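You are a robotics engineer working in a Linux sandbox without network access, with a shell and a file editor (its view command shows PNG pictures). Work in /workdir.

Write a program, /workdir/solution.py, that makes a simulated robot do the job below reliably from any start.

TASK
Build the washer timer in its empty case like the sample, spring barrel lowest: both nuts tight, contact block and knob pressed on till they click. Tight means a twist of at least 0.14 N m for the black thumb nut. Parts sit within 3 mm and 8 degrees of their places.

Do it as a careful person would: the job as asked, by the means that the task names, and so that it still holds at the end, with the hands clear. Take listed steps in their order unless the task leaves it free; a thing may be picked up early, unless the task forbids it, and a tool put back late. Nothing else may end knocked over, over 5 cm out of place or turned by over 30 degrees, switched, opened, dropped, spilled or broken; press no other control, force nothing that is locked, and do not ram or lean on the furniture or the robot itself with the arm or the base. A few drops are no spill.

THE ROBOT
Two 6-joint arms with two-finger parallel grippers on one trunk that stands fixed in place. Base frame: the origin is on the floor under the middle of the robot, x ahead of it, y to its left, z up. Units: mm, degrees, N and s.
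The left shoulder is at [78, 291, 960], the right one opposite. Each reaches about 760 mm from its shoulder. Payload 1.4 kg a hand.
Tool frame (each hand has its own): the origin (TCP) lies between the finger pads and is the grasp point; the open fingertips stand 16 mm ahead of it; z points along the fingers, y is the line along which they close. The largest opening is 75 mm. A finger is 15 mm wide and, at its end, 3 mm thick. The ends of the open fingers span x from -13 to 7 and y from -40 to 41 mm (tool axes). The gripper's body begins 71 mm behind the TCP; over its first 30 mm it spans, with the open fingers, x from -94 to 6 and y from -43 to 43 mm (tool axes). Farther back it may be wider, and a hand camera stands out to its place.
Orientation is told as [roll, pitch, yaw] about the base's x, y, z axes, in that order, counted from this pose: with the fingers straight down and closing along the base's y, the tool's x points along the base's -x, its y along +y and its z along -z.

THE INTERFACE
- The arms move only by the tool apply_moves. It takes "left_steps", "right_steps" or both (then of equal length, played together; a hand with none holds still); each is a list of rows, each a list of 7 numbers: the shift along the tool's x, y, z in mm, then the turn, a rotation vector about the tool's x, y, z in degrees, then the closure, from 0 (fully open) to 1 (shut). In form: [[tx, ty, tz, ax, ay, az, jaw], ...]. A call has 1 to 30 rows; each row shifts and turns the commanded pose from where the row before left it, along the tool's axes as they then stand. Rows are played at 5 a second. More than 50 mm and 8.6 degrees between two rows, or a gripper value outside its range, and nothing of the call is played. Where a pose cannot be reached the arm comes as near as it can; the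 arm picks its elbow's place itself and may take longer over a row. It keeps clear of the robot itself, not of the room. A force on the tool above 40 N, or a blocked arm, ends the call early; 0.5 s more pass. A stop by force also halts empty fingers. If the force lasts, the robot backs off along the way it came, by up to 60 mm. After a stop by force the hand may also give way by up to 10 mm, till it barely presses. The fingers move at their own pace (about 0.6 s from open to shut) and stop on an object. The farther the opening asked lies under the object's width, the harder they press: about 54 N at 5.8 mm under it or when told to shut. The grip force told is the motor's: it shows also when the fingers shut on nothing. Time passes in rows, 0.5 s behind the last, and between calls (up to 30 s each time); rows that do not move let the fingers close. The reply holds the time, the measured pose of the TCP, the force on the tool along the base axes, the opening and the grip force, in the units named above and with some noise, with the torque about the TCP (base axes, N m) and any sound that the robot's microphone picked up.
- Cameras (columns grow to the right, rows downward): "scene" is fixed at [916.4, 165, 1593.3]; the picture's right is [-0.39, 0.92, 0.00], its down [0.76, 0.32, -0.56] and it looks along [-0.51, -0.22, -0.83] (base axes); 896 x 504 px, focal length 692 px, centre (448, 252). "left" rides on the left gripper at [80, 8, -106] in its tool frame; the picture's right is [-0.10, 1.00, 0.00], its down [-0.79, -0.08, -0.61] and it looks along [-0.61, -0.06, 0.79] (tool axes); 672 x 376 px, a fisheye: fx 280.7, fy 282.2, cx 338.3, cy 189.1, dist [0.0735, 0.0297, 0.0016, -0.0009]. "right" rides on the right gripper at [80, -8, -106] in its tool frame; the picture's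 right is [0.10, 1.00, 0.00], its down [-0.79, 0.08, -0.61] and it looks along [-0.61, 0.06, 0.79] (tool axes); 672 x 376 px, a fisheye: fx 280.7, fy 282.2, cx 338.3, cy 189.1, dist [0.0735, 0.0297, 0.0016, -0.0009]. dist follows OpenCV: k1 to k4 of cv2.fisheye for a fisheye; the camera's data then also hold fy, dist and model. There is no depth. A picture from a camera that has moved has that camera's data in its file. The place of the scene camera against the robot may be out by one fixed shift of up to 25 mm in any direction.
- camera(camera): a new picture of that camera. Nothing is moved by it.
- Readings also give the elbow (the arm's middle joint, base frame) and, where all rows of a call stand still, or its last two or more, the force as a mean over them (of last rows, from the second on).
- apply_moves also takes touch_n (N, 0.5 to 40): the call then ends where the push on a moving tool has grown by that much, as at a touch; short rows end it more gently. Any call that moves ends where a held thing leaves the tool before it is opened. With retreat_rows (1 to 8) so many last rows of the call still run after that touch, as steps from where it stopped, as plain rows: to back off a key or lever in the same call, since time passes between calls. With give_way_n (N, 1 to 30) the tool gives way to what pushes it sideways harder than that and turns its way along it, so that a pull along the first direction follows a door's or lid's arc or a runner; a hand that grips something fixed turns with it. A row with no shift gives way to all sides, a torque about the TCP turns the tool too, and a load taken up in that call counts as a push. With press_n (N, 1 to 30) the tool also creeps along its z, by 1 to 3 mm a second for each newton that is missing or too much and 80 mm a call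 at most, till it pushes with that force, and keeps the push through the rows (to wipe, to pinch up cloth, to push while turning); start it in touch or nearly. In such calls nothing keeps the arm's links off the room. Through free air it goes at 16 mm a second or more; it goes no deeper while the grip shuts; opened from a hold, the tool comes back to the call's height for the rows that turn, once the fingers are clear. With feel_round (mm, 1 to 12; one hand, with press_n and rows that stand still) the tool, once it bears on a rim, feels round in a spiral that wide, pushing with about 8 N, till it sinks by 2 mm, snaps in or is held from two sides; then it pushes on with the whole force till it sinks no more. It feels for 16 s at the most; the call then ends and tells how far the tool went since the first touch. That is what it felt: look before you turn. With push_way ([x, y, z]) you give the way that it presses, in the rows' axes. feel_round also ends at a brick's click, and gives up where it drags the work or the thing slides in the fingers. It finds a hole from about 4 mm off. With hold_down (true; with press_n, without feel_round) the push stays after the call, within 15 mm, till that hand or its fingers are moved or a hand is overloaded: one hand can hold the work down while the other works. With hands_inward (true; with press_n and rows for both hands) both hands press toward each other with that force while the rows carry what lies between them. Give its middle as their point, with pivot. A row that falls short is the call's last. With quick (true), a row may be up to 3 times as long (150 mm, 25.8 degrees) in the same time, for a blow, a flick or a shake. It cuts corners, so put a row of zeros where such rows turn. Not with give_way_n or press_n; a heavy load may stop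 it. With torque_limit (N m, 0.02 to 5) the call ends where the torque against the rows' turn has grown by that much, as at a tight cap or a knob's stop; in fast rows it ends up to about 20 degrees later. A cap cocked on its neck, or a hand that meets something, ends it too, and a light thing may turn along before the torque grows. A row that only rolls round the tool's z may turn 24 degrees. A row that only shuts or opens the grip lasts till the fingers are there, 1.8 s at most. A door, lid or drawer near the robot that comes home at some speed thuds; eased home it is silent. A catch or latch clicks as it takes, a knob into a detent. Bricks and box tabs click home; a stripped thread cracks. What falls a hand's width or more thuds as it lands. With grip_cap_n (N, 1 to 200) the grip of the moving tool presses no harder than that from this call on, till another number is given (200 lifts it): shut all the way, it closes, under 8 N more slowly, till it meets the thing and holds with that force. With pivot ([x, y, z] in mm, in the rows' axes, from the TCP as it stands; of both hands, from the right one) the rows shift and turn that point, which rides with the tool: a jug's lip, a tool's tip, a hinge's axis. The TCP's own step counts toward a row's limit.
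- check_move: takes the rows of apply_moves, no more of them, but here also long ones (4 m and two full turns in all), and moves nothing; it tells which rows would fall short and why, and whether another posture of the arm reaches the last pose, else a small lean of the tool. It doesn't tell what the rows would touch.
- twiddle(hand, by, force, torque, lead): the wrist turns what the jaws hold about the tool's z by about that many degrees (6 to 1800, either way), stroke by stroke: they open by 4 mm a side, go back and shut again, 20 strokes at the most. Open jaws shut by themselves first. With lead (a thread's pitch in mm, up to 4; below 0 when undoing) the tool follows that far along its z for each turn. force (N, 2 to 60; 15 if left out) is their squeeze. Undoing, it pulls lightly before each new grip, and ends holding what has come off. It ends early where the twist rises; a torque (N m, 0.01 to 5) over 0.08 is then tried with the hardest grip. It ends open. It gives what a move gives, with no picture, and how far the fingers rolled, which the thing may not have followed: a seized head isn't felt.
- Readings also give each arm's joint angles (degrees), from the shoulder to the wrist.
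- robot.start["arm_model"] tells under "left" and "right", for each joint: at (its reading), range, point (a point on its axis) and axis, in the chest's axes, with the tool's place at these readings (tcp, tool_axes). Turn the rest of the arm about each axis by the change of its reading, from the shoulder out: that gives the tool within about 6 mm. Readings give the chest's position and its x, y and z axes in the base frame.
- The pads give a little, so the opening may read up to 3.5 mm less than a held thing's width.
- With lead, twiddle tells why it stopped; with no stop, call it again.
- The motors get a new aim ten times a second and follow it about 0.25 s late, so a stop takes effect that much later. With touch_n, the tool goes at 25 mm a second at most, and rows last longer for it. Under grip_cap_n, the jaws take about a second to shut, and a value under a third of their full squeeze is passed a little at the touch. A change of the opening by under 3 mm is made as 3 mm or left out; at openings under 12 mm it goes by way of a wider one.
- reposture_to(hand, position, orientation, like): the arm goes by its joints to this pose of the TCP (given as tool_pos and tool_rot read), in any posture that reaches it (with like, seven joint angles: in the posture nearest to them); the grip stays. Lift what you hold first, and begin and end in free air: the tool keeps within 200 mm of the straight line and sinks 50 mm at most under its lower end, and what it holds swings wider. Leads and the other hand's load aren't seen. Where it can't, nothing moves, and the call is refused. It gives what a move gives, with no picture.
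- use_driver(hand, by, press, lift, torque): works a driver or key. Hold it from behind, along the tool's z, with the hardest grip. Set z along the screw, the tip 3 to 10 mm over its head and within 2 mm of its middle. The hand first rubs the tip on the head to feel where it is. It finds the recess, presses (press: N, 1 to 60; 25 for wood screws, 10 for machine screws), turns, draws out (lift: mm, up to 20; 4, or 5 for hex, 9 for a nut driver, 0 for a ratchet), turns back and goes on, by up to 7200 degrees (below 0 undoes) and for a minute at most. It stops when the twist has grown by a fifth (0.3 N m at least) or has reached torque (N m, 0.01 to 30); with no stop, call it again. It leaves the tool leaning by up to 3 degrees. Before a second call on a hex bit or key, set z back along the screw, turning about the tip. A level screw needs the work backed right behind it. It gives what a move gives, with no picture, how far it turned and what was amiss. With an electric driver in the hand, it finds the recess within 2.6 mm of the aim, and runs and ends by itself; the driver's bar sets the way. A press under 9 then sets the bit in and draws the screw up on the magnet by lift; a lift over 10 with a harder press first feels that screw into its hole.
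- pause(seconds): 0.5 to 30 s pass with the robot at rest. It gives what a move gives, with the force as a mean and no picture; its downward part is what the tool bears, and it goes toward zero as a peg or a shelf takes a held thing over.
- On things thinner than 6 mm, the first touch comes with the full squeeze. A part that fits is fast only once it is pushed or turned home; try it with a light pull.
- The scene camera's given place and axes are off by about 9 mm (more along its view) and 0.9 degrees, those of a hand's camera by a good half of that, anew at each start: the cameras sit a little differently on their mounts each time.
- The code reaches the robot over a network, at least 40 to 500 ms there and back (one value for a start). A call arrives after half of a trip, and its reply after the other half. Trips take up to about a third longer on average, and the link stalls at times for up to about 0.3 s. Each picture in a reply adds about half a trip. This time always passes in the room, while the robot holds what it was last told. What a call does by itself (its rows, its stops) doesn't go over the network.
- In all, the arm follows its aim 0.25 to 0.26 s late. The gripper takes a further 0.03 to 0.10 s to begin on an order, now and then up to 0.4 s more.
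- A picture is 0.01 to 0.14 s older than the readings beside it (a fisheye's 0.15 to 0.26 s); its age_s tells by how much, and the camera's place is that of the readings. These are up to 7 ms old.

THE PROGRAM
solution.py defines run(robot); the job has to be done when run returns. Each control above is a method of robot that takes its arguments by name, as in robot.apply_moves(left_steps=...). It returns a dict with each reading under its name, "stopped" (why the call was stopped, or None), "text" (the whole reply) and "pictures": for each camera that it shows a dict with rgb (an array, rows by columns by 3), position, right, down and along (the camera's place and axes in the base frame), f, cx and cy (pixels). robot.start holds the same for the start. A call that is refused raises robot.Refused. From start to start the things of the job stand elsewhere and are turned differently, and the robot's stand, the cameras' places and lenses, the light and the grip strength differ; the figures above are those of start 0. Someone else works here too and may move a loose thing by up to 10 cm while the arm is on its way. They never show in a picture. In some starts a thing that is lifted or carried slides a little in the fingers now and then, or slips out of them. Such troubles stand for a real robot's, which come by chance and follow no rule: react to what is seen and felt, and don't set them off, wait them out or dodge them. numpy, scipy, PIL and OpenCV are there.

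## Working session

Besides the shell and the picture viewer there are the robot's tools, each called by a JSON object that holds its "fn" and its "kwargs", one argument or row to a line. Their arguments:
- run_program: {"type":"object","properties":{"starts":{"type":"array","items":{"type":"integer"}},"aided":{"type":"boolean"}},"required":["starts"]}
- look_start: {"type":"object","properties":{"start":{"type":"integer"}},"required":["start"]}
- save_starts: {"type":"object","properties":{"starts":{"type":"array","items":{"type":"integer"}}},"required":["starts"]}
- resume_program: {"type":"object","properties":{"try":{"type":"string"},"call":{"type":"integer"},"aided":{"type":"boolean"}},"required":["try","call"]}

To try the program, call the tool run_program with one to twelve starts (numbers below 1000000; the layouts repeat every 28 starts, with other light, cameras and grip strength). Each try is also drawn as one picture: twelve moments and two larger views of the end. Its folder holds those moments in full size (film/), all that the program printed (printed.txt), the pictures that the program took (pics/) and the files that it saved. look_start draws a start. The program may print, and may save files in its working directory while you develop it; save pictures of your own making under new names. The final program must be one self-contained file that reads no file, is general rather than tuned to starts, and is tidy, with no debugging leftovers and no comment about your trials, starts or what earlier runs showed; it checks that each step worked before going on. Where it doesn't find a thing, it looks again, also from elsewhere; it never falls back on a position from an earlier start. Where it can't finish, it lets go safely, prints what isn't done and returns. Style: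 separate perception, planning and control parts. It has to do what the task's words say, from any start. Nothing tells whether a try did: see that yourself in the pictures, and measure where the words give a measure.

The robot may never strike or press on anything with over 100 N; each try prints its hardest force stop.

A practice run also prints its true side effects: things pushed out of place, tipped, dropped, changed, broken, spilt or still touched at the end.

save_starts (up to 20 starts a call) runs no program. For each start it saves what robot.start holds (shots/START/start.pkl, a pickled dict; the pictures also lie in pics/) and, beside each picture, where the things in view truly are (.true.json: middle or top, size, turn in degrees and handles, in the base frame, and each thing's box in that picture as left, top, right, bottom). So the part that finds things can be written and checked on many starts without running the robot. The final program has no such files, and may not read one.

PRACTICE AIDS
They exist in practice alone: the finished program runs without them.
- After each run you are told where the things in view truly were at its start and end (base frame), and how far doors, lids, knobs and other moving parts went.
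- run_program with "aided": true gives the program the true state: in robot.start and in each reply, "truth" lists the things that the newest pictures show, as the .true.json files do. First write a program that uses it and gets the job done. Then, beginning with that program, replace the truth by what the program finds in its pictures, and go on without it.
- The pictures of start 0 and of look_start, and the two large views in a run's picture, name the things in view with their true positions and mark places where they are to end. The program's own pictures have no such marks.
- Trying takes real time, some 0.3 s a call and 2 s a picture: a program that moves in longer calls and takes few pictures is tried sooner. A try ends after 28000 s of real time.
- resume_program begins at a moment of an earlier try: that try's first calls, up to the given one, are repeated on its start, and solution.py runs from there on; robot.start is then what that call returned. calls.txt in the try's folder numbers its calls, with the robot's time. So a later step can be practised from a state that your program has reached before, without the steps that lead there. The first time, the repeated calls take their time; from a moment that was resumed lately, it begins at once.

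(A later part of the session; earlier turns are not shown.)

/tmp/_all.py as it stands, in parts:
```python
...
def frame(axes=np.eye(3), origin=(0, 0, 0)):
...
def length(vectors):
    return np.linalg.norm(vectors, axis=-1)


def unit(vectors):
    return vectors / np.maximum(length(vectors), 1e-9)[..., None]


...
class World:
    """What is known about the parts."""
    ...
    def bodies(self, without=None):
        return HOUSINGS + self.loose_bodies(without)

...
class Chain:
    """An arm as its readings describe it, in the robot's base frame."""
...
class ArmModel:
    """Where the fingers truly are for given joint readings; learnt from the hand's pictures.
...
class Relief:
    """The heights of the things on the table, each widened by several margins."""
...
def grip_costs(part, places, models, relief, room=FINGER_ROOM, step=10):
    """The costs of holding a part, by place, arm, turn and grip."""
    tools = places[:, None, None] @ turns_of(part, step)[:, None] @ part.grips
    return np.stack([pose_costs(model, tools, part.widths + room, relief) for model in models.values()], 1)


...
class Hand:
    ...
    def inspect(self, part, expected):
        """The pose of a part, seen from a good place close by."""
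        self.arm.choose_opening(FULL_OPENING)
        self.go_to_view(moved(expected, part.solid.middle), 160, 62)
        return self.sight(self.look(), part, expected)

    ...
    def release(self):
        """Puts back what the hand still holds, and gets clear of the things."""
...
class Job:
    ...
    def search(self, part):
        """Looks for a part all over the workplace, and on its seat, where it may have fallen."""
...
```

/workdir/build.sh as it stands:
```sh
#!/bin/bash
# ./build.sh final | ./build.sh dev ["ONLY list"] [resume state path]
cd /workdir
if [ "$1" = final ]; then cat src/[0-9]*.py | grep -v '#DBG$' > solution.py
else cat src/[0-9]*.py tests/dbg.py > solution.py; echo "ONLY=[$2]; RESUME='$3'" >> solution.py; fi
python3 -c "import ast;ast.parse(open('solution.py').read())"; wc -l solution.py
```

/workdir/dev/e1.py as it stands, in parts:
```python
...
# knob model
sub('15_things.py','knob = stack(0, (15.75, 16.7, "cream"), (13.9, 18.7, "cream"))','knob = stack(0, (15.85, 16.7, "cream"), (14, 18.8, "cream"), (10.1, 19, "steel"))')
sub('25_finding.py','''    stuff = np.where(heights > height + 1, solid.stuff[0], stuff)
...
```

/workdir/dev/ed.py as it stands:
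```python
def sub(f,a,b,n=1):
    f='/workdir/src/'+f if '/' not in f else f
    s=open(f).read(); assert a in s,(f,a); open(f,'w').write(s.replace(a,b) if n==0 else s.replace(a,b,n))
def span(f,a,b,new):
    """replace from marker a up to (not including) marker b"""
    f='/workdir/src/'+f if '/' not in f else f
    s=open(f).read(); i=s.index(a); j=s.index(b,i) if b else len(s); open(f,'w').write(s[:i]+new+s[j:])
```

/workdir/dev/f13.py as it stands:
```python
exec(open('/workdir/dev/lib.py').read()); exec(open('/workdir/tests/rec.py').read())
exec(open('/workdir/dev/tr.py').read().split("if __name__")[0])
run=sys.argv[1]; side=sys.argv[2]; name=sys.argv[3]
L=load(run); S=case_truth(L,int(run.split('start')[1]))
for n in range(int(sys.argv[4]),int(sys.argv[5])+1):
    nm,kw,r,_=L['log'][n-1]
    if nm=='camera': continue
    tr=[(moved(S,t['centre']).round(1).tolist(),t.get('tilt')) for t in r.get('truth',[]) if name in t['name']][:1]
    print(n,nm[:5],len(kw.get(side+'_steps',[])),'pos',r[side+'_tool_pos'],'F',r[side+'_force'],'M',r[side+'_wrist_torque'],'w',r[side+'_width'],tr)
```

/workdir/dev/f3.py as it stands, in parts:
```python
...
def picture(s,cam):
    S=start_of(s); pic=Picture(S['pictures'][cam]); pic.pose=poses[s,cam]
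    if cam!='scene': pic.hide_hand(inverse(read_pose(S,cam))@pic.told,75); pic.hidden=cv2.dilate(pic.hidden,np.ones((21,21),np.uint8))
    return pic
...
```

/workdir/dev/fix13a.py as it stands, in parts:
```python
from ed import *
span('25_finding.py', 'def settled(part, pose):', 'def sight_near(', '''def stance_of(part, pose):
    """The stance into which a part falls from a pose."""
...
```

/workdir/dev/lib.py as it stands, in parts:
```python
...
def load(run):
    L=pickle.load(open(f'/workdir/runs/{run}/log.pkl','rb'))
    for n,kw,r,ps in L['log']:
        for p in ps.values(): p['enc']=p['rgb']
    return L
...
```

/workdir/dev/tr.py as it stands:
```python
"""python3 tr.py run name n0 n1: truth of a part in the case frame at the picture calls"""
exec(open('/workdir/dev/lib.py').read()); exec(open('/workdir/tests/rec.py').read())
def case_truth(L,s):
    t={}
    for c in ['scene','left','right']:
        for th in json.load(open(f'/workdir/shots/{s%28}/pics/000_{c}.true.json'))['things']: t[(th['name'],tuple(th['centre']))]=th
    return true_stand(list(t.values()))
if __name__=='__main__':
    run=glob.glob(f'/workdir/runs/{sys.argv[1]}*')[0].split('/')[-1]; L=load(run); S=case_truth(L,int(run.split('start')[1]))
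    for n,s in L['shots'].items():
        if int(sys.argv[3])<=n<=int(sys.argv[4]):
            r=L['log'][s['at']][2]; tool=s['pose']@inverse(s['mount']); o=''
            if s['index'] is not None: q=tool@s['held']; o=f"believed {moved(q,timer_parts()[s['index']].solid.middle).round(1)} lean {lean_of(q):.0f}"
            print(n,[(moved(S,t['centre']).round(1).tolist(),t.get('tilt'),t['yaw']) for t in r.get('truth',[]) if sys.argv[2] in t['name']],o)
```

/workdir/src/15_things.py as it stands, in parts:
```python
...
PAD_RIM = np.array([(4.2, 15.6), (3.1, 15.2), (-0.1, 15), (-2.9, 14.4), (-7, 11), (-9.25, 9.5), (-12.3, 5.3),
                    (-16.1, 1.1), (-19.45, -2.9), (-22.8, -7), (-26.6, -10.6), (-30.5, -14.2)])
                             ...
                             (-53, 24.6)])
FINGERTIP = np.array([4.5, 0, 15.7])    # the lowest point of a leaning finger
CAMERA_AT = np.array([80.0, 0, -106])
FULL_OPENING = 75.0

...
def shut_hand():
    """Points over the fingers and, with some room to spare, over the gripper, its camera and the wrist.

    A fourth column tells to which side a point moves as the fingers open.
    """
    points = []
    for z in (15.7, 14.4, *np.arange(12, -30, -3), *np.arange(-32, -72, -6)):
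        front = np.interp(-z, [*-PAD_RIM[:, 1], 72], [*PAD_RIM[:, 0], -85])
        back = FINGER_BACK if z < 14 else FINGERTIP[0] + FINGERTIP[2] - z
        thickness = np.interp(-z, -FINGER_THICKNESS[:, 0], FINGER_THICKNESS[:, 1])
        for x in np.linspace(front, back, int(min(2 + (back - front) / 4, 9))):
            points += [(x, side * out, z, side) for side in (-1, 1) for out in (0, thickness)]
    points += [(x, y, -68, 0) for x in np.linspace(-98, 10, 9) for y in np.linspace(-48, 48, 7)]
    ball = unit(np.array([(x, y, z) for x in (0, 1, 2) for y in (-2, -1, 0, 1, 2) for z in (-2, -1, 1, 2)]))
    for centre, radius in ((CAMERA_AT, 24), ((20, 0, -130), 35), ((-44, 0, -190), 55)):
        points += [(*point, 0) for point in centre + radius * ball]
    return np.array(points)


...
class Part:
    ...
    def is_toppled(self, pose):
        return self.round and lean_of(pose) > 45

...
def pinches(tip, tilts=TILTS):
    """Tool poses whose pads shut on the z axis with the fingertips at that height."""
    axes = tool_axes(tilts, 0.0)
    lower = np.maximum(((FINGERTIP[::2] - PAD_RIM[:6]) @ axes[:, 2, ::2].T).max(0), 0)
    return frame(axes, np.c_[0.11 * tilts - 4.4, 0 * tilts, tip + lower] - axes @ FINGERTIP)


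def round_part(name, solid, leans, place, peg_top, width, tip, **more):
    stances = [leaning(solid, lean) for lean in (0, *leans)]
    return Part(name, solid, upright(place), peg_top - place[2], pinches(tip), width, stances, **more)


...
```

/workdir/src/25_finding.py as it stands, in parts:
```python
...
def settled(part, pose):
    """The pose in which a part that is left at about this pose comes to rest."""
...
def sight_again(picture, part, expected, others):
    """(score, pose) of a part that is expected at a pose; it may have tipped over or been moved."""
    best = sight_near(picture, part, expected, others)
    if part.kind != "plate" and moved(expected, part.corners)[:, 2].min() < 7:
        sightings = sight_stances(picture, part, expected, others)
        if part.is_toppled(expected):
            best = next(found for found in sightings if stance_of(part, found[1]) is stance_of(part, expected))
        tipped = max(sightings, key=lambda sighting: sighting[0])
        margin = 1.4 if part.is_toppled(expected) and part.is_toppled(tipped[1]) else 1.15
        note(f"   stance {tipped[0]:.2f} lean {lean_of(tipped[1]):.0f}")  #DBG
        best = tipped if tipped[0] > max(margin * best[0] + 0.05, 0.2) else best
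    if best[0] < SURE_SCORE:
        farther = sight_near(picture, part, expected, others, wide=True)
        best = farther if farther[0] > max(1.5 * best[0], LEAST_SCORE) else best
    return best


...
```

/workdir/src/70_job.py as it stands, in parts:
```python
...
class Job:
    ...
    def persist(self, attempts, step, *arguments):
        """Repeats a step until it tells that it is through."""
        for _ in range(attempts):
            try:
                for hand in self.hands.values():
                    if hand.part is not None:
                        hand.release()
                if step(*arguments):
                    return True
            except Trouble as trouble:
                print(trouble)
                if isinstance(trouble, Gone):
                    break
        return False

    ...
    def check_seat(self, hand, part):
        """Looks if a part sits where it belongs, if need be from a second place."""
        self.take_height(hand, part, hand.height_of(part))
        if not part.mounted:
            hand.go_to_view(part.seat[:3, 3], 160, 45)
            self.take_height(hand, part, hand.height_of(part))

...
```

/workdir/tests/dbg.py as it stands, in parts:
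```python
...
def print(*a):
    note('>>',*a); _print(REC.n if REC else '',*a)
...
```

```bash
cd /workdir/dev && cat > g1.py <<'EOF'
import glob,re,collections,numpy as np
D=collections.defaultdict(list)
for f in sorted(glob.glob('/workdir/runs/0[23][0-9]_*/notes.txt')):
    if int(f.split('/')[-2][:3])<24: continue
    cur=None;dp=0
    for l in open(f):
        m=re.search(r'== (.*?) (left|right) \d+ \[(.*?)\] (-?\d+)/',l)
        if m: cur=(m[1],int(m[4])) if 'PULL' not in l else None
        if 'deepen' in l: dp+=1
        m=re.search(r'at grip: ahead (\S+) aside (\S+) deep (\S+)',l)
        if m and cur:
            kind='hub' if 'gear' in cur[0] else cur[0]
            D[(kind,int(np.round(cur[1]/10)*10))].append((float(m[3]),dp)); dp=0
for k in sorted(D):
    a=np.array(D[k]); 
    if k[0] in('hub','switch cam','thumb nut','top plate'): print(k,len(a),'deep med %.1f'%np.median(a[:,0]),np.percentile(a[:,0],[10,90]).round(1),'twice %.2f'%(a[:,1]>1).mean())
EOF
python3 g1.py
```

```text
('hub', -40) 12 deep med -3.4 [-3.8  1.3] twice 0.83
('hub', -30) 9 deep med -2.9 [-3.5 -1.7] twice 0.89
('hub', -20) 10 deep med -1.6 [-2.  -0.2] twice 0.70
('hub', -10) 2 deep med -0.2 [-0.7  0.3] twice 0.00
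('hub', 0) 12 deep med 0.6 [0.1 1.7] twice 0.00
('hub', 10) 59 deep med 0.1 [-0.6  1.2] twice 0.07
('hub', 20) 93 deep med 0.3 [-0.8  1.1] twice 0.03
('hub', 30) 55 deep med -0.1 [-1.1  1. ] twice 0.13
('hub', 40) 47 deep med 0.3 [-0.3  0.7] twice 0.02
('switch cam', -20) 7 deep med -1.0 [-1.9 -0.2] twice 0.57
('switch cam', 0) 2 deep med 1.6 [1.3 1.9] twice 0.00
('switch cam', 10) 13 deep med 0.1 [-0.8  1.4] twice 0.00
('switch cam', 20) 36 deep med 0.2 [-1.4  1. ] twice 0.06
('switch cam', 30) 5 deep med 0.1 [-0.4  0.9] twice 0.00
('switch cam', 40) 1 deep med -0.4 [-0.4 -0.4] twice 0.00
('switch cam', 50) 3 deep med 0.1 [-0.1  1.5] twice 0.33
('thumb nut', -40) 44 deep med -7.3 [-8.1 -6.5] twice 1.00
('thumb nut', -30) 5 deep med -4.2 [-4.4 -3.3] twice 1.00
('thumb nut', -20) 3 deep med -0.3 [-0.3  0.7] twice 0.00
('thumb nut', -10) 1 deep med -0.4 [-0.4 -0.4] twice 0.00
('thumb nut', 0) 3 deep med 1.2 [0.2 2.1] twice 0.33
('thumb nut', 10) 34 deep med 0.1 [-1.3  1.6] twice 0.50
('thumb nut', 20) 71 deep med -0.9 [-15.6   2.1] twice 0.62
('thumb nut', 30) 13 deep med 0.1 [-0.6  2.1] twice 0.00
('thumb nut', 40) 22 deep med 0.9 [-1.2  1.8] twice 0.09
('thumb nut', 50) 4 deep med 0.5 [-0.5  2.3] twice 0.25
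('top plate', 0) 4 deep med -0.3 [-0.8  0.2] twice 0.00
('top plate', 10) 22 deep med -0.1 [-0.9  0.8] twice 0.00
('top plate', 20) 25 deep med -0.1 [-1.2  1.4] twice 0.08
('top plate', 30) 18 deep med -0.6 [-1.2  3.1] twice 0.17
('top plate', 40) 25 deep med 0.8 [-1.7  4.5] twice 0.16
('top plate', 50) 5 deep med -1.4 [-3.   2.6] twice 0.00
```

```bash
cd /workdir/dev && python3 f13.py 033_start117 left "top plate" 314 320 | cut -c1-150;echo; python3 f13.py 033_start117 left "top plate" 349 357 | cut -c1-150; echo; python3 f13.py 033_start117 left "top plate" 412 418 | cut -c1-150; echo; python3 f13.py 033_start117 left "top plate" 469 477 | cut -c1-150; grep -c "left the tool" ../runs/02[679]*/notes.txt ../runs/033*/notes.txt | grep -v ":0"; python3 show.py 033_start117 315 351 413 471 --part 7 --half 110 --scale 3 --cols 2 | tail -1
```

```text
314 apply 7 pos [510.4, 147.1, 757.4] F [-0.4, -0.4, 1.5] M [-0.01, 0.07, -0.01] w 71.8 [([-1.4, 133.4, 2.0], 0)]
316 apply 1 pos [511.4, 148.1, 757.1] F [-2.5, 0.5, 2.8] M [-0.07, -0.06, -0.02] w 39.5 [([-1.4, 133.4, 2.0], 0)]
317 apply 1 pos [511.5, 148.1, 757.2] F [-2.0, -0.6, 3.4] M [-0.03, 0.0, 0.0] w 38.8 [([-0.7, 132.7, 2.0], 0)]
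318 apply 5 pos [510.8, 149.3, 783.5] F [-0.4, 0.4, -1.8] M [-0.05, -0.02, -0.04] w 0.0 [([-4.3, 133.4, 2.0], 0)]
319 apply 1 pos [510.1, 148.8, 782.5] F [-0.2, -0.1, -0.3] M [-0.01, 0.0, 0.0] w 69.3 [([-4.3, 133.4, 2.0], 0)]
320 repos 0 pos [510.0, 148.4, 782.5] F [-1.0, -0.2, -0.1] M [-0.02, 0.02, -0.01] w 69.3 [([-4.3, 133.4, 2.0], 0)]

349 apply 7 pos [537.2, 165.0, 757.3] F [0.4, -0.6, 1.5] M [-0.07, 0.04, -0.01] w 72.1 [([-4.3, 133.4, 2.0], 0)]
350 apply 3 pos [537.1, 164.8, 757.1] F [-1.1, 0.9, 3.5] M [-0.09, 0.02, -0.07] w 72.1 [([-4.3, 133.4, 2.0], 0)]
352 apply 1 pos [539.3, 164.2, 757.1] F [-1.7, 0.7, 3.0] M [-0.01, 0.07, -0.01] w 39.2 [([-4.3, 132.0, 2.0], 0)]
353 apply 1 pos [539.4, 164.5, 757.2] F [-1.0, -0.1, 3.9] M [-0.04, 0.13, 0.06] w 38.8 [([-4.3, 132.0, 2.0], 0)]
354 apply 5 pos [538.8, 165.0, 784.5] F [0.2, 0.1, -2.6] M [-0.01, -0.05, 0.02] w 38.8 [([-5.0, 134.1, 27.0], 0)]
355 apply 20 pos [573.1, 135.1, 837.2] F [0.9, 0.4, 0.1] M [0.02, 0.01, 0.01] w 0.0 [([-0.7, 111.5, 8.0], 19)]
356 apply 1 pos [573.1, 135.0, 837.2] F [-0.1, -0.2, -0.1] M [-0.01, 0.0, 0.0] w 68.9 [([-0.7, 111.5, 8.0], 19)]
357 repos 0 pos [573.1, 135.1, 837.5] F [0.7, 0.1, 0.0] M [-0.05, 0.0, -0.05] w 68.9 [([-0.7, 111.5, 8.0], 19)]

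412 apply 7 pos [498.0, 100.8, 756.8] F [-1.0, 0.1, 4.0] M [0.1, 0.12, 0.06] w 51.4 [([0.7, 108.6, 2.0], 0)]
414 apply 1 pos [497.6, 101.1, 756.6] F [-0.4, 0.2, 5.7] M [0.11, 0.15, 0.05] w 39.5 [([0.7, 108.6, 2.0], 0)]
415 apply 1 pos [497.3, 101.1, 756.5] F [0.4, 0.5, 5.7] M [0.07, 0.01, -0.02] w 39.2 [([0.7, 108.6, 2.0], 0)]
416 apply 8 pos [496.2, 102.3, 816.7] F [0.5, -0.7, -1.7] M [0.03, 0.0, -0.01] w 0.3 [([-12.8, 112.2, 2.0], 0)]
417 apply 1 pos [496.0, 102.9, 815.4] F [-0.1, 2.0, -0.2] M [0.0, -0.01, -0.03] w 68.9 [([-12.8, 112.2, 2.0], 0)]
418 repos 0 pos [496.3, 103.1, 815.6] F [2.0, -1.0, 1.0] M [-0.01, 0.01, -0.01] w 68.9 [([-12.8, 112.2, 2.0], 0)]

469 apply 7 pos [518.6, 152.3, 757.2] F [-0.7, -1.0, 3.6] M [-0.05, -0.04, -0.01] w 71.8 [([-9.9, 133.4, 2.0], 0)]
470 apply 3 pos [518.6, 152.2, 757.0] F [-2.2, -0.4, 6.4] M [-0.07, -0.04, -0.06] w 71.8 [([-9.9, 133.4, 2.0], 0)]
472 apply 1 pos [520.3, 152.0, 757.1] F [-1.4, -0.8, 5.1] M [0.08, 0.13, 0.05] w 39.2 [([-9.2, 132.7, 2.0], 0)]
473 apply 1 pos [520.3, 152.1, 757.1] F [-1.3, -1.6, 5.5] M [0.08, 0.15, 0.03] w 38.8 [([-9.2, 132.7, 2.0], 0)]
474 apply 5 pos [517.4, 153.6, 784.0] F [-0.2, -0.4, -1.8] M [-0.02, -0.05, 0.02] w 38.8 [([-10.6, 136.9, 26.0], 1)]
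475 apply 19 pos [617.7, 75.1, 851.6] F [-5.4, 2.1, -0.2] M [0.02, -0.06, 0.06] w 38.8 [([-1.4, 3.3, 93.0], 1)]
477 apply 6 pos [620.2, 74.0, 834.4] F [0.0, -0.1, 0.9] M [0.03, 0.06, 0.04] w 38.8 [([-0.0, 0.5, 76.0], 0)]
../runs/026_start56/notes.txt:2
../runs/026_start62/notes.txt:1
../runs/026_start66/notes.txt:2
../runs/027_start68/notes.txt:1
../runs/027_start69/notes.txt:1
../runs/027_start81/notes.txt:4
../runs/027_start83/notes.txt:2
../runs/027_start89/notes.txt:2
../runs/029_start104/notes.txt:2
../runs/029_start106/notes.txt:2
../runs/029_start107/notes.txt:63
../runs/029_start96/notes.txt:11
../runs/033_start117/notes.txt:4
../runs/033_start133/notes.txt:1
../runs/033_start138/notes.txt:1
```

View /workdir/v/a.png

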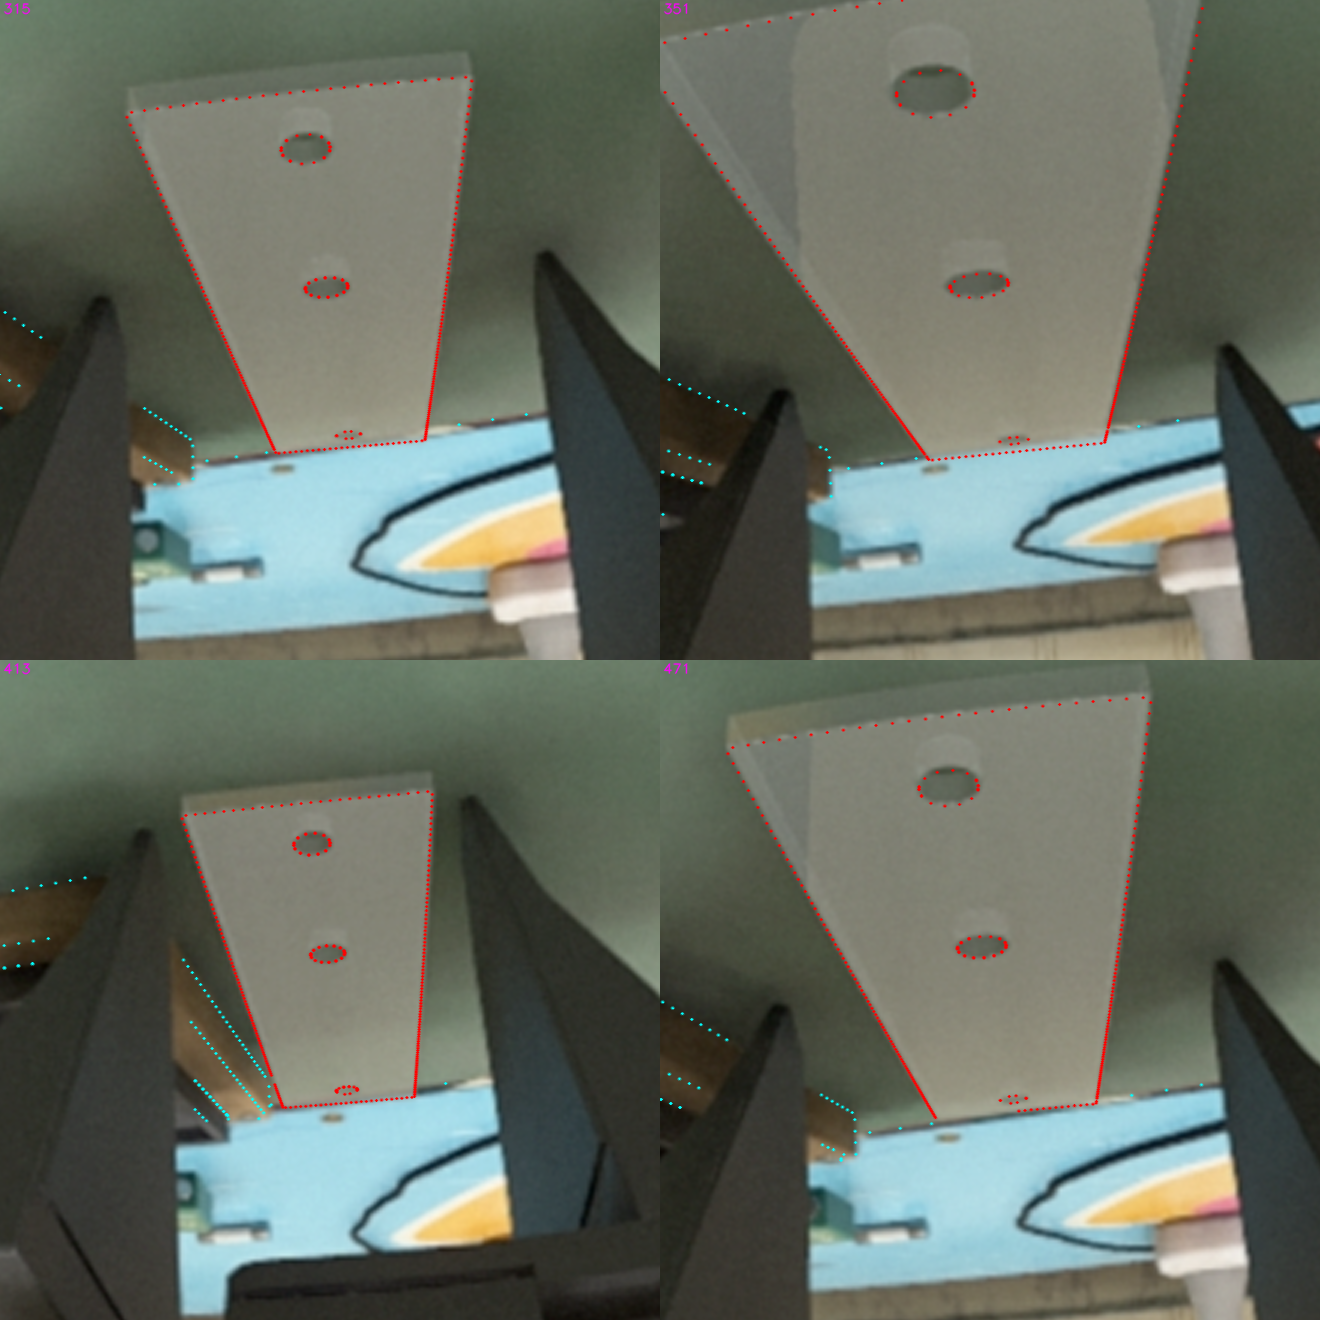

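```bash
cd /workdir/dev && cat lib.py; cat ../tests/rec.py | head -40; ls; cat > sc2.py <<'EOF'
exec(open('/workdir/dev/lib.py').read()); exec(open('/workdir/tests/rec.py').read())
exec(open('/workdir/dev/tr.py').read().split("if __name__")[0])
import pickle
seen=[]
for s in range(28):
    S=case_truth(None,s)
    if any(length(S[:3,3]-q[:3,3])<8 for q in seen): continue
    seen.append(S)
    st=pickle.load(open(f'/workdir/shots/{s}/start.pkl','rb'))
    models={side:ArmModel(Chain(st['arm_model'][side],np.round(st['chest position'],-1)),S) for side in('left','right')}
    W=World(); W.base=S; out=[]
    for p in W.parts:
        c=grip_costs(p,p.seat[None],models,Relief(W.bodies(p),p))[0].min(1)
        out.append(f'{c.min():.1f}/{(c<c.min()+4).sum()}')
        p.pose=p.seat
    print(s,*out,flush=True)
EOF
time python3 sc2.py
```

```text
"""dev: load the source parts as one namespace"""
import glob,sys,pickle,json,os,time
_src=''.join(open(f).read() for f in sorted(glob.glob('/workdir/src/[0-9]*.py')))+'\ndef note(*a): print(*a)\n'
open('/tmp/_all.py','w').write(_src)
exec(compile(_src,'/tmp/_all.py','exec'))
np.set_printoptions(suppress=True,precision=2,linewidth=200)
def start_of(s): return pickle.load(open(f'/workdir/shots/{s}/start.pkl','rb'))
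def rpy2R(r): return Rotation.from_euler('xyz',r,degrees=True).as_matrix()@FINGERS_DOWN
def read_pose(r,h): return frame(rpy2R(r[h+'_tool_rot']),r[h+'_tool_pos'])
def draw(pic,pts=(),scale=2,box=None,im=None,col=(255,0,0),g=0.8,r=14):
    H,W=pic.image.shape[:2]; box=np.array(box if box is not None else (0,0,W,H)).astype(int)
    if im is None:
        M=np.array([[scale,0,(0.5-box[0])*scale-.5],[0,scale,(0.5-box[1])*scale-.5]],float)
        im=cv2.warpAffine((255*pic.image**g).astype(np.uint8),M,(int((box[2]-box[0])*scale),int((box[3]-box[1])*scale)),flags=cv2.INTER_CUBIC)
    for u in pts:
        q=(u-box[:2]+.5)*scale-.5
        if np.abs(q).max()<5000: cv2.circle(im,(int(round(q[0]*16)),int(round(q[1]*16))),r,col,-1,cv2.LINE_AA,4)
    return im
def sheet(ims,cols,path='/workdir/v/a.png'):
    h=max(i.shape[0] for i in ims); w=max(i.shape[1] for i in ims); n=-(-len(ims)//cols)
    out=np.zeros((n*h,cols*w,3),np.uint8)
    for k,i in enumerate(ims): out[k//cols*h:k//cols*h+i.shape[0],k%cols*w:k%cols*w+i.shape[1]]=i
    cv2.imwrite(path,out[...,::-1])
def label(im,t): cv2.putText(im,str(t),(3,13),cv2.FONT_HERSHEY_SIMPLEX,.45,(255,0,255),1,cv2.LINE_AA); return im
def load(run):
    L=pickle.load(open(f'/workdir/runs/{run}/log.pkl','rb'))
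    for n,kw,r,ps in L['log']:
        for p in ps.values(): p['enc']=p['rgb']
    return L
def picture_of(p): return Picture({**p,'rgb':cv2.imdecode(p['enc'],1)})
import pickle, time
np.set_printoptions(suppress=True,precision=2,linewidth=200)
class Rec:
    def __init__(s,robot,start=None):
        s.robot=robot; s.start=start or robot.start; s.Refused=robot.Refused; s.log=[]; s.truth=robot.start.get('truth'); s.t=0
    def __getattr__(s,name):
        f=getattr(s.robot,name)
        def call(**kw):
            r=f(**kw); s.log.append((name,kw,{k:v for k,v in r.items() if k!='pictures'},{c:{k:(v if k!='rgb' else cv2.imencode('.png',v)[1]) for k,v in p.items()} for c,p in (r.get('pictures') or {}).items()}))
            s.truth=r.get('truth') or s.truth; s.t=r.get('time_s',s.t)
            return r
        return call
    def save(s): pickle.dump(dict(start=s.start,log=s.log),open('log.pkl','wb'))
def extra(r):
    return [l for l in r['text'].split('\n') if l and not l.startswith(('left_','right_','time','chest','right joints','left joints','truth','stops so far'))]
def true_stand(truth):
    pl=[t for t in truth if 'plate' in t['name']][0]; d=0 if pl['yaw']<-70 else 45
    return inverse(upright(np.array(pl['centre'])+about_z(d)@[106.1,194.7,-12],d))
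def true_pose(truth,name,stand,k=0):
    t=[t for t in truth if name in t['name']][k]
    return stand@upright([*t['centre'][:2],t['foot_top_z'][0]],t['yaw'])
def dump_state(obj,path,robot):
    class P(pickle.Pickler):
        def persistent_id(s,o):
            if o is robot: return ('robot',)
            if isinstance(o,type) and globals().get(o.__name__) is o: return ('cls',o.__name__)
    with open(path,'wb') as f: P(f).dump(obj)
def load_state(path,robot):
    class U(pickle.Unpickler):
        def persistent_load(s,k): return robot if k[0]=='robot' else globals()[k[1]]
    return U(open(path,'rb')).load()
__pycache__
b1.py
b2.py
b3.py
b4.py
b5.py
b6.py
base.py
bundle.py
c1.py
c14.py
c14b.py
c14c.py
c2.py
c3.py
c4.py
c5.py
c6.py
c61.py
c7.py
c8.py
casem.py
cl.py
cmd.py
cs.py
cs2.py
cs3.py
cs4.py
dbg1.py
dbg2.py
dbg3.py
dbg4.py
dims.py
dr.py
e1.py
e2.py
e3.py
ed.py
eng.py
f1.py
f13.py
f14.py
f2.py
f3.py
f4.py
f5.py
fake.py
fing.py
fit1.pkl
fit1.py
fit2.pkl
fit3.pkl
fit4.pkl
fix13a.py
g1.py
hl.py
hl2.py
hl3.py
hl4.py
hl5.py
hl6.py
hl7.py
hl8.py
hs.py
hs2.py
jj.py
jl.py
k1.py
k2.py
k3.py
k4.py
kb.py
kb2.py
kb3.py
kb4.py
kb5.py
kb6.py
kn.py
lg.py
lg10.py
lg2.py
lg3.py
lg4.py
lg5.py
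lg6.py
lg7.py
lg8.py
lg9.py
lib.py
m1.py
mkset.py
mont.py
pics.py
pl.py
pl2.py
pl3.py
pl4.py
plans.py
poses.pkl
pr.py
reach.py
replay.py
sc.py
show.py
st.pkl
st.py
sv.py
sv2.py
sv3.py
t1.py
tp.py
tp2.py
tp3.py
tp4.py
tp5.py
tr.py
v1.py
v2.py
v3.py
v4.py
views8.py
0 0.5/15 2.5/7 1.2/10 2.9/10 0.5/15 0.5/15 0.2/8 0.3/50 0.9/7 0.3/20 0.8/14
1 0.3/23 1.5/9 1.2/15 2.2/13 0.3/22 0.3/26 0.1/9 0.0/55 0.8/12 0.0/31 0.3/24
2 0.0/25 1.2/8 0.8/14 0.9/9 0.0/23 0.0/25 0.0/26 0.0/72 0.5/14 0.0/24 0.0/22
4 0.1/21 1.5/6 1.3/11 2.3/5 0.1/18 0.1/20 0.5/24 0.0/57 1.1/8 0.0/24 0.2/15
5 0.5/11 2.1/4 2.1/9 3.8/6 0.5/11 0.5/10 1.2/4 0.3/44 1.8/4 0.3/18 0.6/8
6 0.3/18 1.8/5 1.7/13 2.8/10 0.3/17 0.3/18 0.5/7 0.1/51 1.4/10 0.1/24 0.5/16
7 0.0/29 1.2/11 0.8/19 0.8/19 0.0/28 0.0/30 0.0/34 0.0/69 0.5/15 0.0/33 0.0/30
8 0.0/22 0.7/15 0.7/16 0.1/18 0.0/23 0.0/25 0.0/7 0.0/208 0.0/21 0.0/27 0.0/25
9 0.0/27 1.2/7 1.0/15 1.2/12 0.0/25 0.0/26 0.1/29 0.0/64 0.8/13 0.0/27 0.1/23
10 0.1/24 1.8/9 0.9/11 1.8/13 0.1/24 0.1/25 0.0/10 0.3/119 0.4/14 0.1/34 0.2/24
11 0.0/40 1.2/15 0.7/27 0.7/29 0.0/39 0.0/41 0.0/38 0.0/180 0.1/30 0.0/42 0.0/38
15 0.0/30 0.7/17 0.7/25 1.0/16 0.0/30 0.0/32 0.0/20 0.0/149 0.0/27 0.0/37 0.0/33
20 0.3/20 1.9/5 1.0/8 2.4/9 0.3/19 0.3/20 0.0/10 0.7/81 0.6/7 0.1/23 0.3/20
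21 0.0/20 0.8/17 0.7/13 0.1/20 0.0/20 0.0/21 0.7/3 0.0/200 0.0/21 0.0/21 0.0/21
real	0m29.404s
user	0m27.968s
sys	0m1.266s
```

```bash
cd /workdir/dev && cat > fix13b.py <<'EOF'
from ed import *
sub('15_things.py','''FINGERTIP = np.array([4.5, 0, 15.7])    # the lowest point of a leaning finger
''','''FINGERTIP = np.array([4.5, 0, 15.7])    # the lowest point of a leaning finger
HEEL = np.array([-13, 0, 13.5])         # the same if it leans back; it touches things beyond the rim that shows
''')
sub('15_things.py','''    for z in (15.7, 14.4, *np.arange(12, -30, -3), *np.arange(-32, -72, -6)):
        front = np.interp(-z, [*-PAD_RIM[:, 1], 72], [*PAD_RIM[:, 0], -85])
''','''    for z in (FINGERTIP[2], HEEL[2], *np.arange(11, -30, -3), *np.arange(-32, -72, -6)):
        front = np.interp(-z, (-FINGERTIP[2], -HEEL[2], 50), (FINGERTIP[0], HEEL[0], -95))
''')
span('15_things.py','    lower = np.maximum(((FINGERTIP[::2]','\n\ndef round_part','''    lower = np.maximum(axes[:, 2] @ (FINGERTIP - HEEL), 0)
    return frame(axes, np.c_[np.minimum(0.11 * tilts, 0.25 * tilts) - 4.4, 0 * tilts, tip + lower] - axes @ FINGERTIP)
''')
sub('25_finding.py','''        margin = 1.4 if part.is_toppled(expected) and part.is_toppled(tipped[1]) else 1.15
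''','''        from_above = unit((picture.pose - expected)[:3, 3])[2] > 0.95
        margin = 1.4 if part.is_toppled(tipped[1]) and (from_above or part.is_toppled(expected)) else 1.15
''')
sub('70_job.py','''            hand.release()
        if at_seat:
            self.check_seat(hand, part)
''','''            hand.release()
            if part.pose is not None and not at_seat:
                part.pose = settled(part, hand.inspect(part, part.pose))
        if at_seat:
            self.check_seat(hand, part)
''')
EOF
python3 fix13b.py && python3 sc2.py; sed -n '/^def shut_hand/,/^SHUT_HAND/p' ../src/15_things.py
```

```text
0 0.7/14 3.8/5 1.6/10 2.4/10 0.5/15 0.5/15 0.3/8 0.3/49 0.9/7 0.3/20 0.8/14
1 0.3/22 3.2/6 1.5/15 2.2/14 0.3/23 0.3/25 0.3/9 0.0/55 0.8/12 0.0/31 0.3/19
2 0.0/24 3.3/8 0.8/16 0.9/11 0.0/24 0.0/25 0.5/28 0.0/72 0.5/14 0.0/24 0.0/22
4 0.1/20 3.3/6 1.3/11 2.5/7 0.1/19 0.1/20 0.5/24 0.0/57 1.1/8 0.0/24 0.2/12
5 0.5/11 3.7/4 2.7/9 2.9/5 0.5/11 0.5/10 1.2/4 0.3/44 1.8/4 0.3/18 0.6/8
6 0.3/17 3.2/5 1.9/13 2.8/10 0.3/16 0.3/18 0.5/7 0.1/51 1.4/10 0.1/24 0.5/13
7 0.0/28 3.2/8 0.8/19 0.8/19 0.0/29 0.0/29 0.0/35 0.0/69 0.5/15 0.0/31 0.0/25
8 0.0/22 2.0/12 0.8/11 0.8/19 0.0/22 0.0/25 0.3/8 0.0/208 0.0/20 0.0/27 0.0/25
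9 0.0/26 3.2/7 1.0/17 1.2/15 0.0/26 0.0/26 0.1/29 0.0/64 0.8/13 0.0/27 0.1/20
10 0.2/24 3.7/8 1.1/12 1.5/15 0.1/24 0.1/25 0.3/10 0.3/119 0.4/14 0.1/34 0.2/24
11 0.0/38 3.2/16 0.8/26 0.7/26 0.0/39 0.0/41 0.0/39 0.0/179 0.1/29 0.0/42 0.0/33
15 0.0/29 2.0/10 0.8/26 0.8/18 0.0/30 0.0/32 0.4/20 0.0/149 0.0/26 0.0/37 0.0/31
20 0.4/19 4.3/4 1.5/8 2.4/10 0.3/19 0.3/20 0.3/9 0.7/81 0.6/7 0.1/23 0.3/20
21 0.0/20 2.0/12 0.7/8 0.8/20 0.0/20 0.0/21 0.7/4 0.0/200 0.0/21 0.0/21 0.0/21
def shut_hand():
    """Points over the fingers and, with some room to spare, over the gripper, its camera and the wrist.

    A fourth column tells to which side a point moves as the fingers open.
    """
    points = []
    for z in (FINGERTIP[2], HEEL[2], *np.arange(11, -30, -3), *np.arange(-32, -72, -6)):
        front = np.interp(-z, (-FINGERTIP[2], -HEEL[2], 50), (FINGERTIP[0], HEEL[0], -95))
        back = FINGER_BACK if z < 14 else FINGERTIP[0] + FINGERTIP[2] - z
        thickness = np.interp(-z, -FINGER_THICKNESS[:, 0], FINGER_THICKNESS[:, 1])
        for x in np.linspace(front, back, int(min(2 + (back - front) / 4, 9))):
            points += [(x, side * out, z, side) for side in (-1, 1) for out in (0, thickness)]
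    points += [(x, y, -68, 0) for x in np.linspace(-98, 10, 9) for y in np.linspace(-48, 48, 7)]
    ball = unit(np.array([(x, y, z) for x in (0, 1, 2) for y in (-2, -1, 0, 1, 2) for z in (-2, -1, 1, 2)]))
    for centre, radius in ((CAMERA_AT, 24), ((20, 0, -130), 35), ((-44, 0, -190), 55)):
        points += [(*point, 0) for point in centre + radius * ball]
    return np.array(points)


SHUT_HAND = shut_hand()
```

```bash
cd /workdir && ./build.sh final && awk 'length>120{print FILENAME": "FNR": "length}' solution.py; python3 -m pyflakes solution.py 2>&1 | head; cat src/10_geometry.py
```

```text
2575 solution.py
solution.py: 1465: 121
solution.py: 1671: 121
python3.13: No module named pyflakes
"""Builds the washer timer in its empty case.

Lengths are in mm, angles in degrees. Poses are 4x4 matrices in the case frame: its origin lies on
the mat under the middle of the empty case, x points away from the contact block's side, y from the
sample to the empty case, z up.
"""
import re
from dataclasses import dataclass, field

import cv2
import numpy as np
from scipy.spatial.transform import Rotation


# ======================================================================================
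# Geometry
# ======================================================================================

UP = np.array([0.0, 0.0, 1.0])


def turn(vector):
    """Rotation matrices of rotation vectors."""
    vector = np.asarray(vector, float)
    flat = Rotation.from_rotvec(np.radians(vector.reshape(-1, 3))).as_matrix()
    return flat.reshape(vector.shape[:-1] + (3, 3))


def rotvec(axes):
    """Rotation vectors of rotation matrices."""
    flat = Rotation.from_matrix(axes.reshape(-1, 3, 3)).as_rotvec(degrees=True)
    return flat.reshape(axes.shape[:-1])


def frame(axes=np.eye(3), origin=(0, 0, 0)):
    origin = np.asarray(origin, float)
    pose = np.zeros(np.broadcast_shapes(axes.shape[:-2], origin.shape[:-1]) + (4, 4))
    pose[..., :3, :3] = axes
    pose[..., :3, 3] = origin
    pose[..., 3, 3] = 1
    return pose


def inverse(pose):
    back = np.swapaxes(pose[..., :3, :3], -1, -2)
    return frame(back, -(back @ pose[..., :3, 3:])[..., 0])


def moved(pose, points):
    points = np.asarray(points, float)
    if pose.ndim == 2:
        return points @ pose[:3, :3].T + pose[:3, 3]
    return points @ np.swapaxes(pose[..., :3, :3], -1, -2) + pose[..., None, :3, 3]


def nudge(step):
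    """The pose of a shift and a rotation vector."""
    step = np.asarray(step, float)
    return frame(turn(step[..., 3:]), step[..., :3])


def step_of(pose):
    """The shift and the rotation vector of a pose."""
    return np.concatenate([pose[..., :3, 3], rotvec(pose[..., :3, :3])], -1)


def shifted(pose, shift):
    return frame(pose[..., :3, :3], pose[..., :3, 3] + shift)


def raised(pose, height):
    return shifted(pose, UP * height)


def about_z(angle):
    return turn(np.asarray(angle, float)[..., None] * UP)


def upright(origin, yaw=0.0):
    return frame(about_z(yaw), origin)


def yaw_of(pose):
    return np.degrees(np.arctan2(pose[..., 1, 0], pose[..., 0, 0]))


def lean_of(pose):
    return np.degrees(np.arccos(np.clip(pose[..., 2, 2], -1, 1)))


def wrapped(angle):
    return (angle + 180) % 360 - 180


def length(vectors):
    return np.linalg.norm(vectors, axis=-1)


def unit(vectors):
    return vectors / np.maximum(length(vectors), 1e-9)[..., None]


def between(start, end, share):
    """Poses on the straight way from start to end."""
    share = np.asarray(share, float)[..., None]
    axes = turn(share * rotvec(end[:3, :3] @ start[:3, :3].T)) @ start[:3, :3]
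    return frame(axes, start[:3, 3] + share * (end[:3, 3] - start[:3, 3]))


FINGERS_DOWN = np.diag([-1.0, 1.0, -1.0])


def tool_axes(tilt, heading):
    """Fingers that close level and lean by tilt towards the heading; the camera is behind them."""
    return about_z(heading) @ turn(np.asarray(tilt, float)[..., None] * (0, -1, 0)) @ FINGERS_DOWN


def level_axes(tool):
    """The level way in which a tool's camera looks, the way across it, and up."""
    across = unit(tool[:3, 1] * (1, 1, 0))
    return np.array([np.cross(across, UP), across, UP]).T


class Solid:
    """A rigid thing made of boxes (x0, x1, y0, y1, z0, z1, stuff) and of cylinders along z
    (x, y, radius, z0, z1, stuff)."""

    def __init__(self, boxes=(), cylinders=(), spacing=3.0):
        self.boxes = np.array([b[:6] for b in boxes], float).reshape(-1, 3, 2)
        self.cylinders = np.array([c[:5] for c in cylinders], float).reshape(-1, 5)
        self.stuff = np.array([STUFFS.index(p[-1]) for p in (*boxes, *cylinders)])
        self._lay_edges(spacing)
        self.middle = (self.points.min(0) + self.points.max(0)) / 2
        self.radius = length(self.points - self.middle).max() + 1

    def _lay_edges(self, spacing):
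        def spread(count):
            count = max(2, int(count))
            return (np.arange(count) + 0.5) / count

        points, tangents, flanks = [], [], []
        for box in self.boxes:
            for axis in range(3):
                span = box[axis, 1] - box[axis, 0]
                along = box[axis, 0] + span * spread(span / spacing / (1 if span < 200 else 3))
                first, second = (a for a in range(3) if a != axis)
                for a in box[first]:
                    for b in box[second]:
                        edge = np.zeros((len(along), 3))
                        edge[:, axis], edge[:, first], edge[:, second] = along, a, b
                        points.append(edge)
                        tangents.append(np.tile(np.eye(3)[axis], (len(along), 1)))
        for x, y, radius, low, high in self.cylinders:
            angle = 2 * np.pi * spread(max(12, 2 * np.pi * radius / spacing))
            cos, sin = np.cos(angle), np.sin(angle)
            for z in (low, high):
                points.append(np.c_[x + radius * cos, y + radius * sin, z + 0 * cos])
                tangents.append(np.c_[-sin, cos, 0 * cos])
            for share in spread(1.5 * (high - low) / spacing):
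                flanks += [(x, y, radius, low + share * (high - low), side) for side in (-1, 1)]
        self.points, self.tangents = np.vstack(points), np.vstack(tangents)
        self.flanks = np.array(flanks).reshape(-1, 5)

    def hulls(self):
        """The corner points of each box and cylinder."""
        ring = np.exp(1j * np.linspace(0, 2 * np.pi, 16, endpoint=False))
        hulls = [np.stack(np.meshgrid(*box), -1).reshape(-1, 3) for box in self.boxes]
        for x, y, radius, *ends in self.cylinders:
            hulls.append(np.array([(x + p.real, y + p.imag, z) for p in radius * ring for z in ends]))
        return hulls

    def edges(self, eye):
        """Points and tangents of all edges, with the cylinders' outlines as seen from the eye."""
        x, y, radius, z, side = self.flanks.T
        away = np.hypot(eye[0] - x, eye[1] - y)
        angle = np.arctan2(eye[1] - y, eye[0] - x) + side * np.arccos(np.minimum(radius / away, 1))
        outline = np.c_[x + radius * np.cos(angle), y + radius * np.sin(angle), z]
        return np.vstack([self.points, outline]), np.vstack([self.tangents, np.tile(UP, (len(x), 1))])

    def cast(self, eye, rays):
        """For each ray: the range of its first hit, the stuff there and the axis of the face."""
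        reach = np.full(len(rays), np.inf)
        stuff = np.zeros(len(rays), int)
        face = np.full(len(rays), 2)
        slope = 1 / np.where(np.abs(rays) < 1e-9, 1e-9, rays)
        for box, kind in zip(self.boxes, self.stuff):
            a, b = (box[:, 0] - eye) * slope, (box[:, 1] - eye) * slope
            enter = np.minimum(a, b)
            near = enter.max(1)
            hit = (near < np.maximum(a, b).min(1)) & (near > 0) & (near < reach)
            reach[hit], stuff[hit], face[hit] = near[hit], kind, enter[hit].argmax(1)
        flat = np.maximum(rays[:, 0] ** 2 + rays[:, 1] ** 2, 1e-12)
        for (x, y, radius, low, high), kind in zip(self.cylinders, self.stuff[len(self.boxes):]):
            off = eye[:2] - (x, y)
            mid = -(rays[:, :2] @ off) / flat
            square = mid * mid - (off @ off - radius * radius) / flat
            k = np.flatnonzero(square > 0)
            half = np.sqrt(square[k])
            a, b = (low - eye[2]) * slope[k, 2], (high - eye[2]) * slope[k, 2]
            cap = np.minimum(a, b)
            near = np.maximum(mid[k] - half, cap)
            hit = (near < np.minimum(mid[k] + half, np.maximum(a, b))) & (near > 0) & (near < reach[k])
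            k = k[hit]
            reach[k], stuff[k], face[k] = near[hit], kind, np.where(near[hit] == cap[hit], 2, 0)
        return reach, stuff, face


def cast(bodies, eye, rays):
    """For each ray: the range of its first hit on (solid, pose) pairs, the stuff there, and if it faces up."""
    reach = np.full(len(rays), np.inf)
    stuff = np.zeros(len(rays), int)
    top = np.ones(len(rays), bool)
    for solid, pose in bodies:
        to_middle = moved(pose, solid.middle) - eye
        k = np.flatnonzero(to_middle @ to_middle - (rays @ to_middle) ** 2 < solid.radius ** 2)
        if len(k):
            found = solid.cast(moved(inverse(pose), eye), rays[k] @ pose[:3, :3])
            nearer = found[0] < reach[k]
            k = k[nearer]
            reach[k], stuff[k], face = (column[nearer] for column in found)
            top[k] = np.abs(pose[2, face]) > 0.7
    return reach, stuff, top
```

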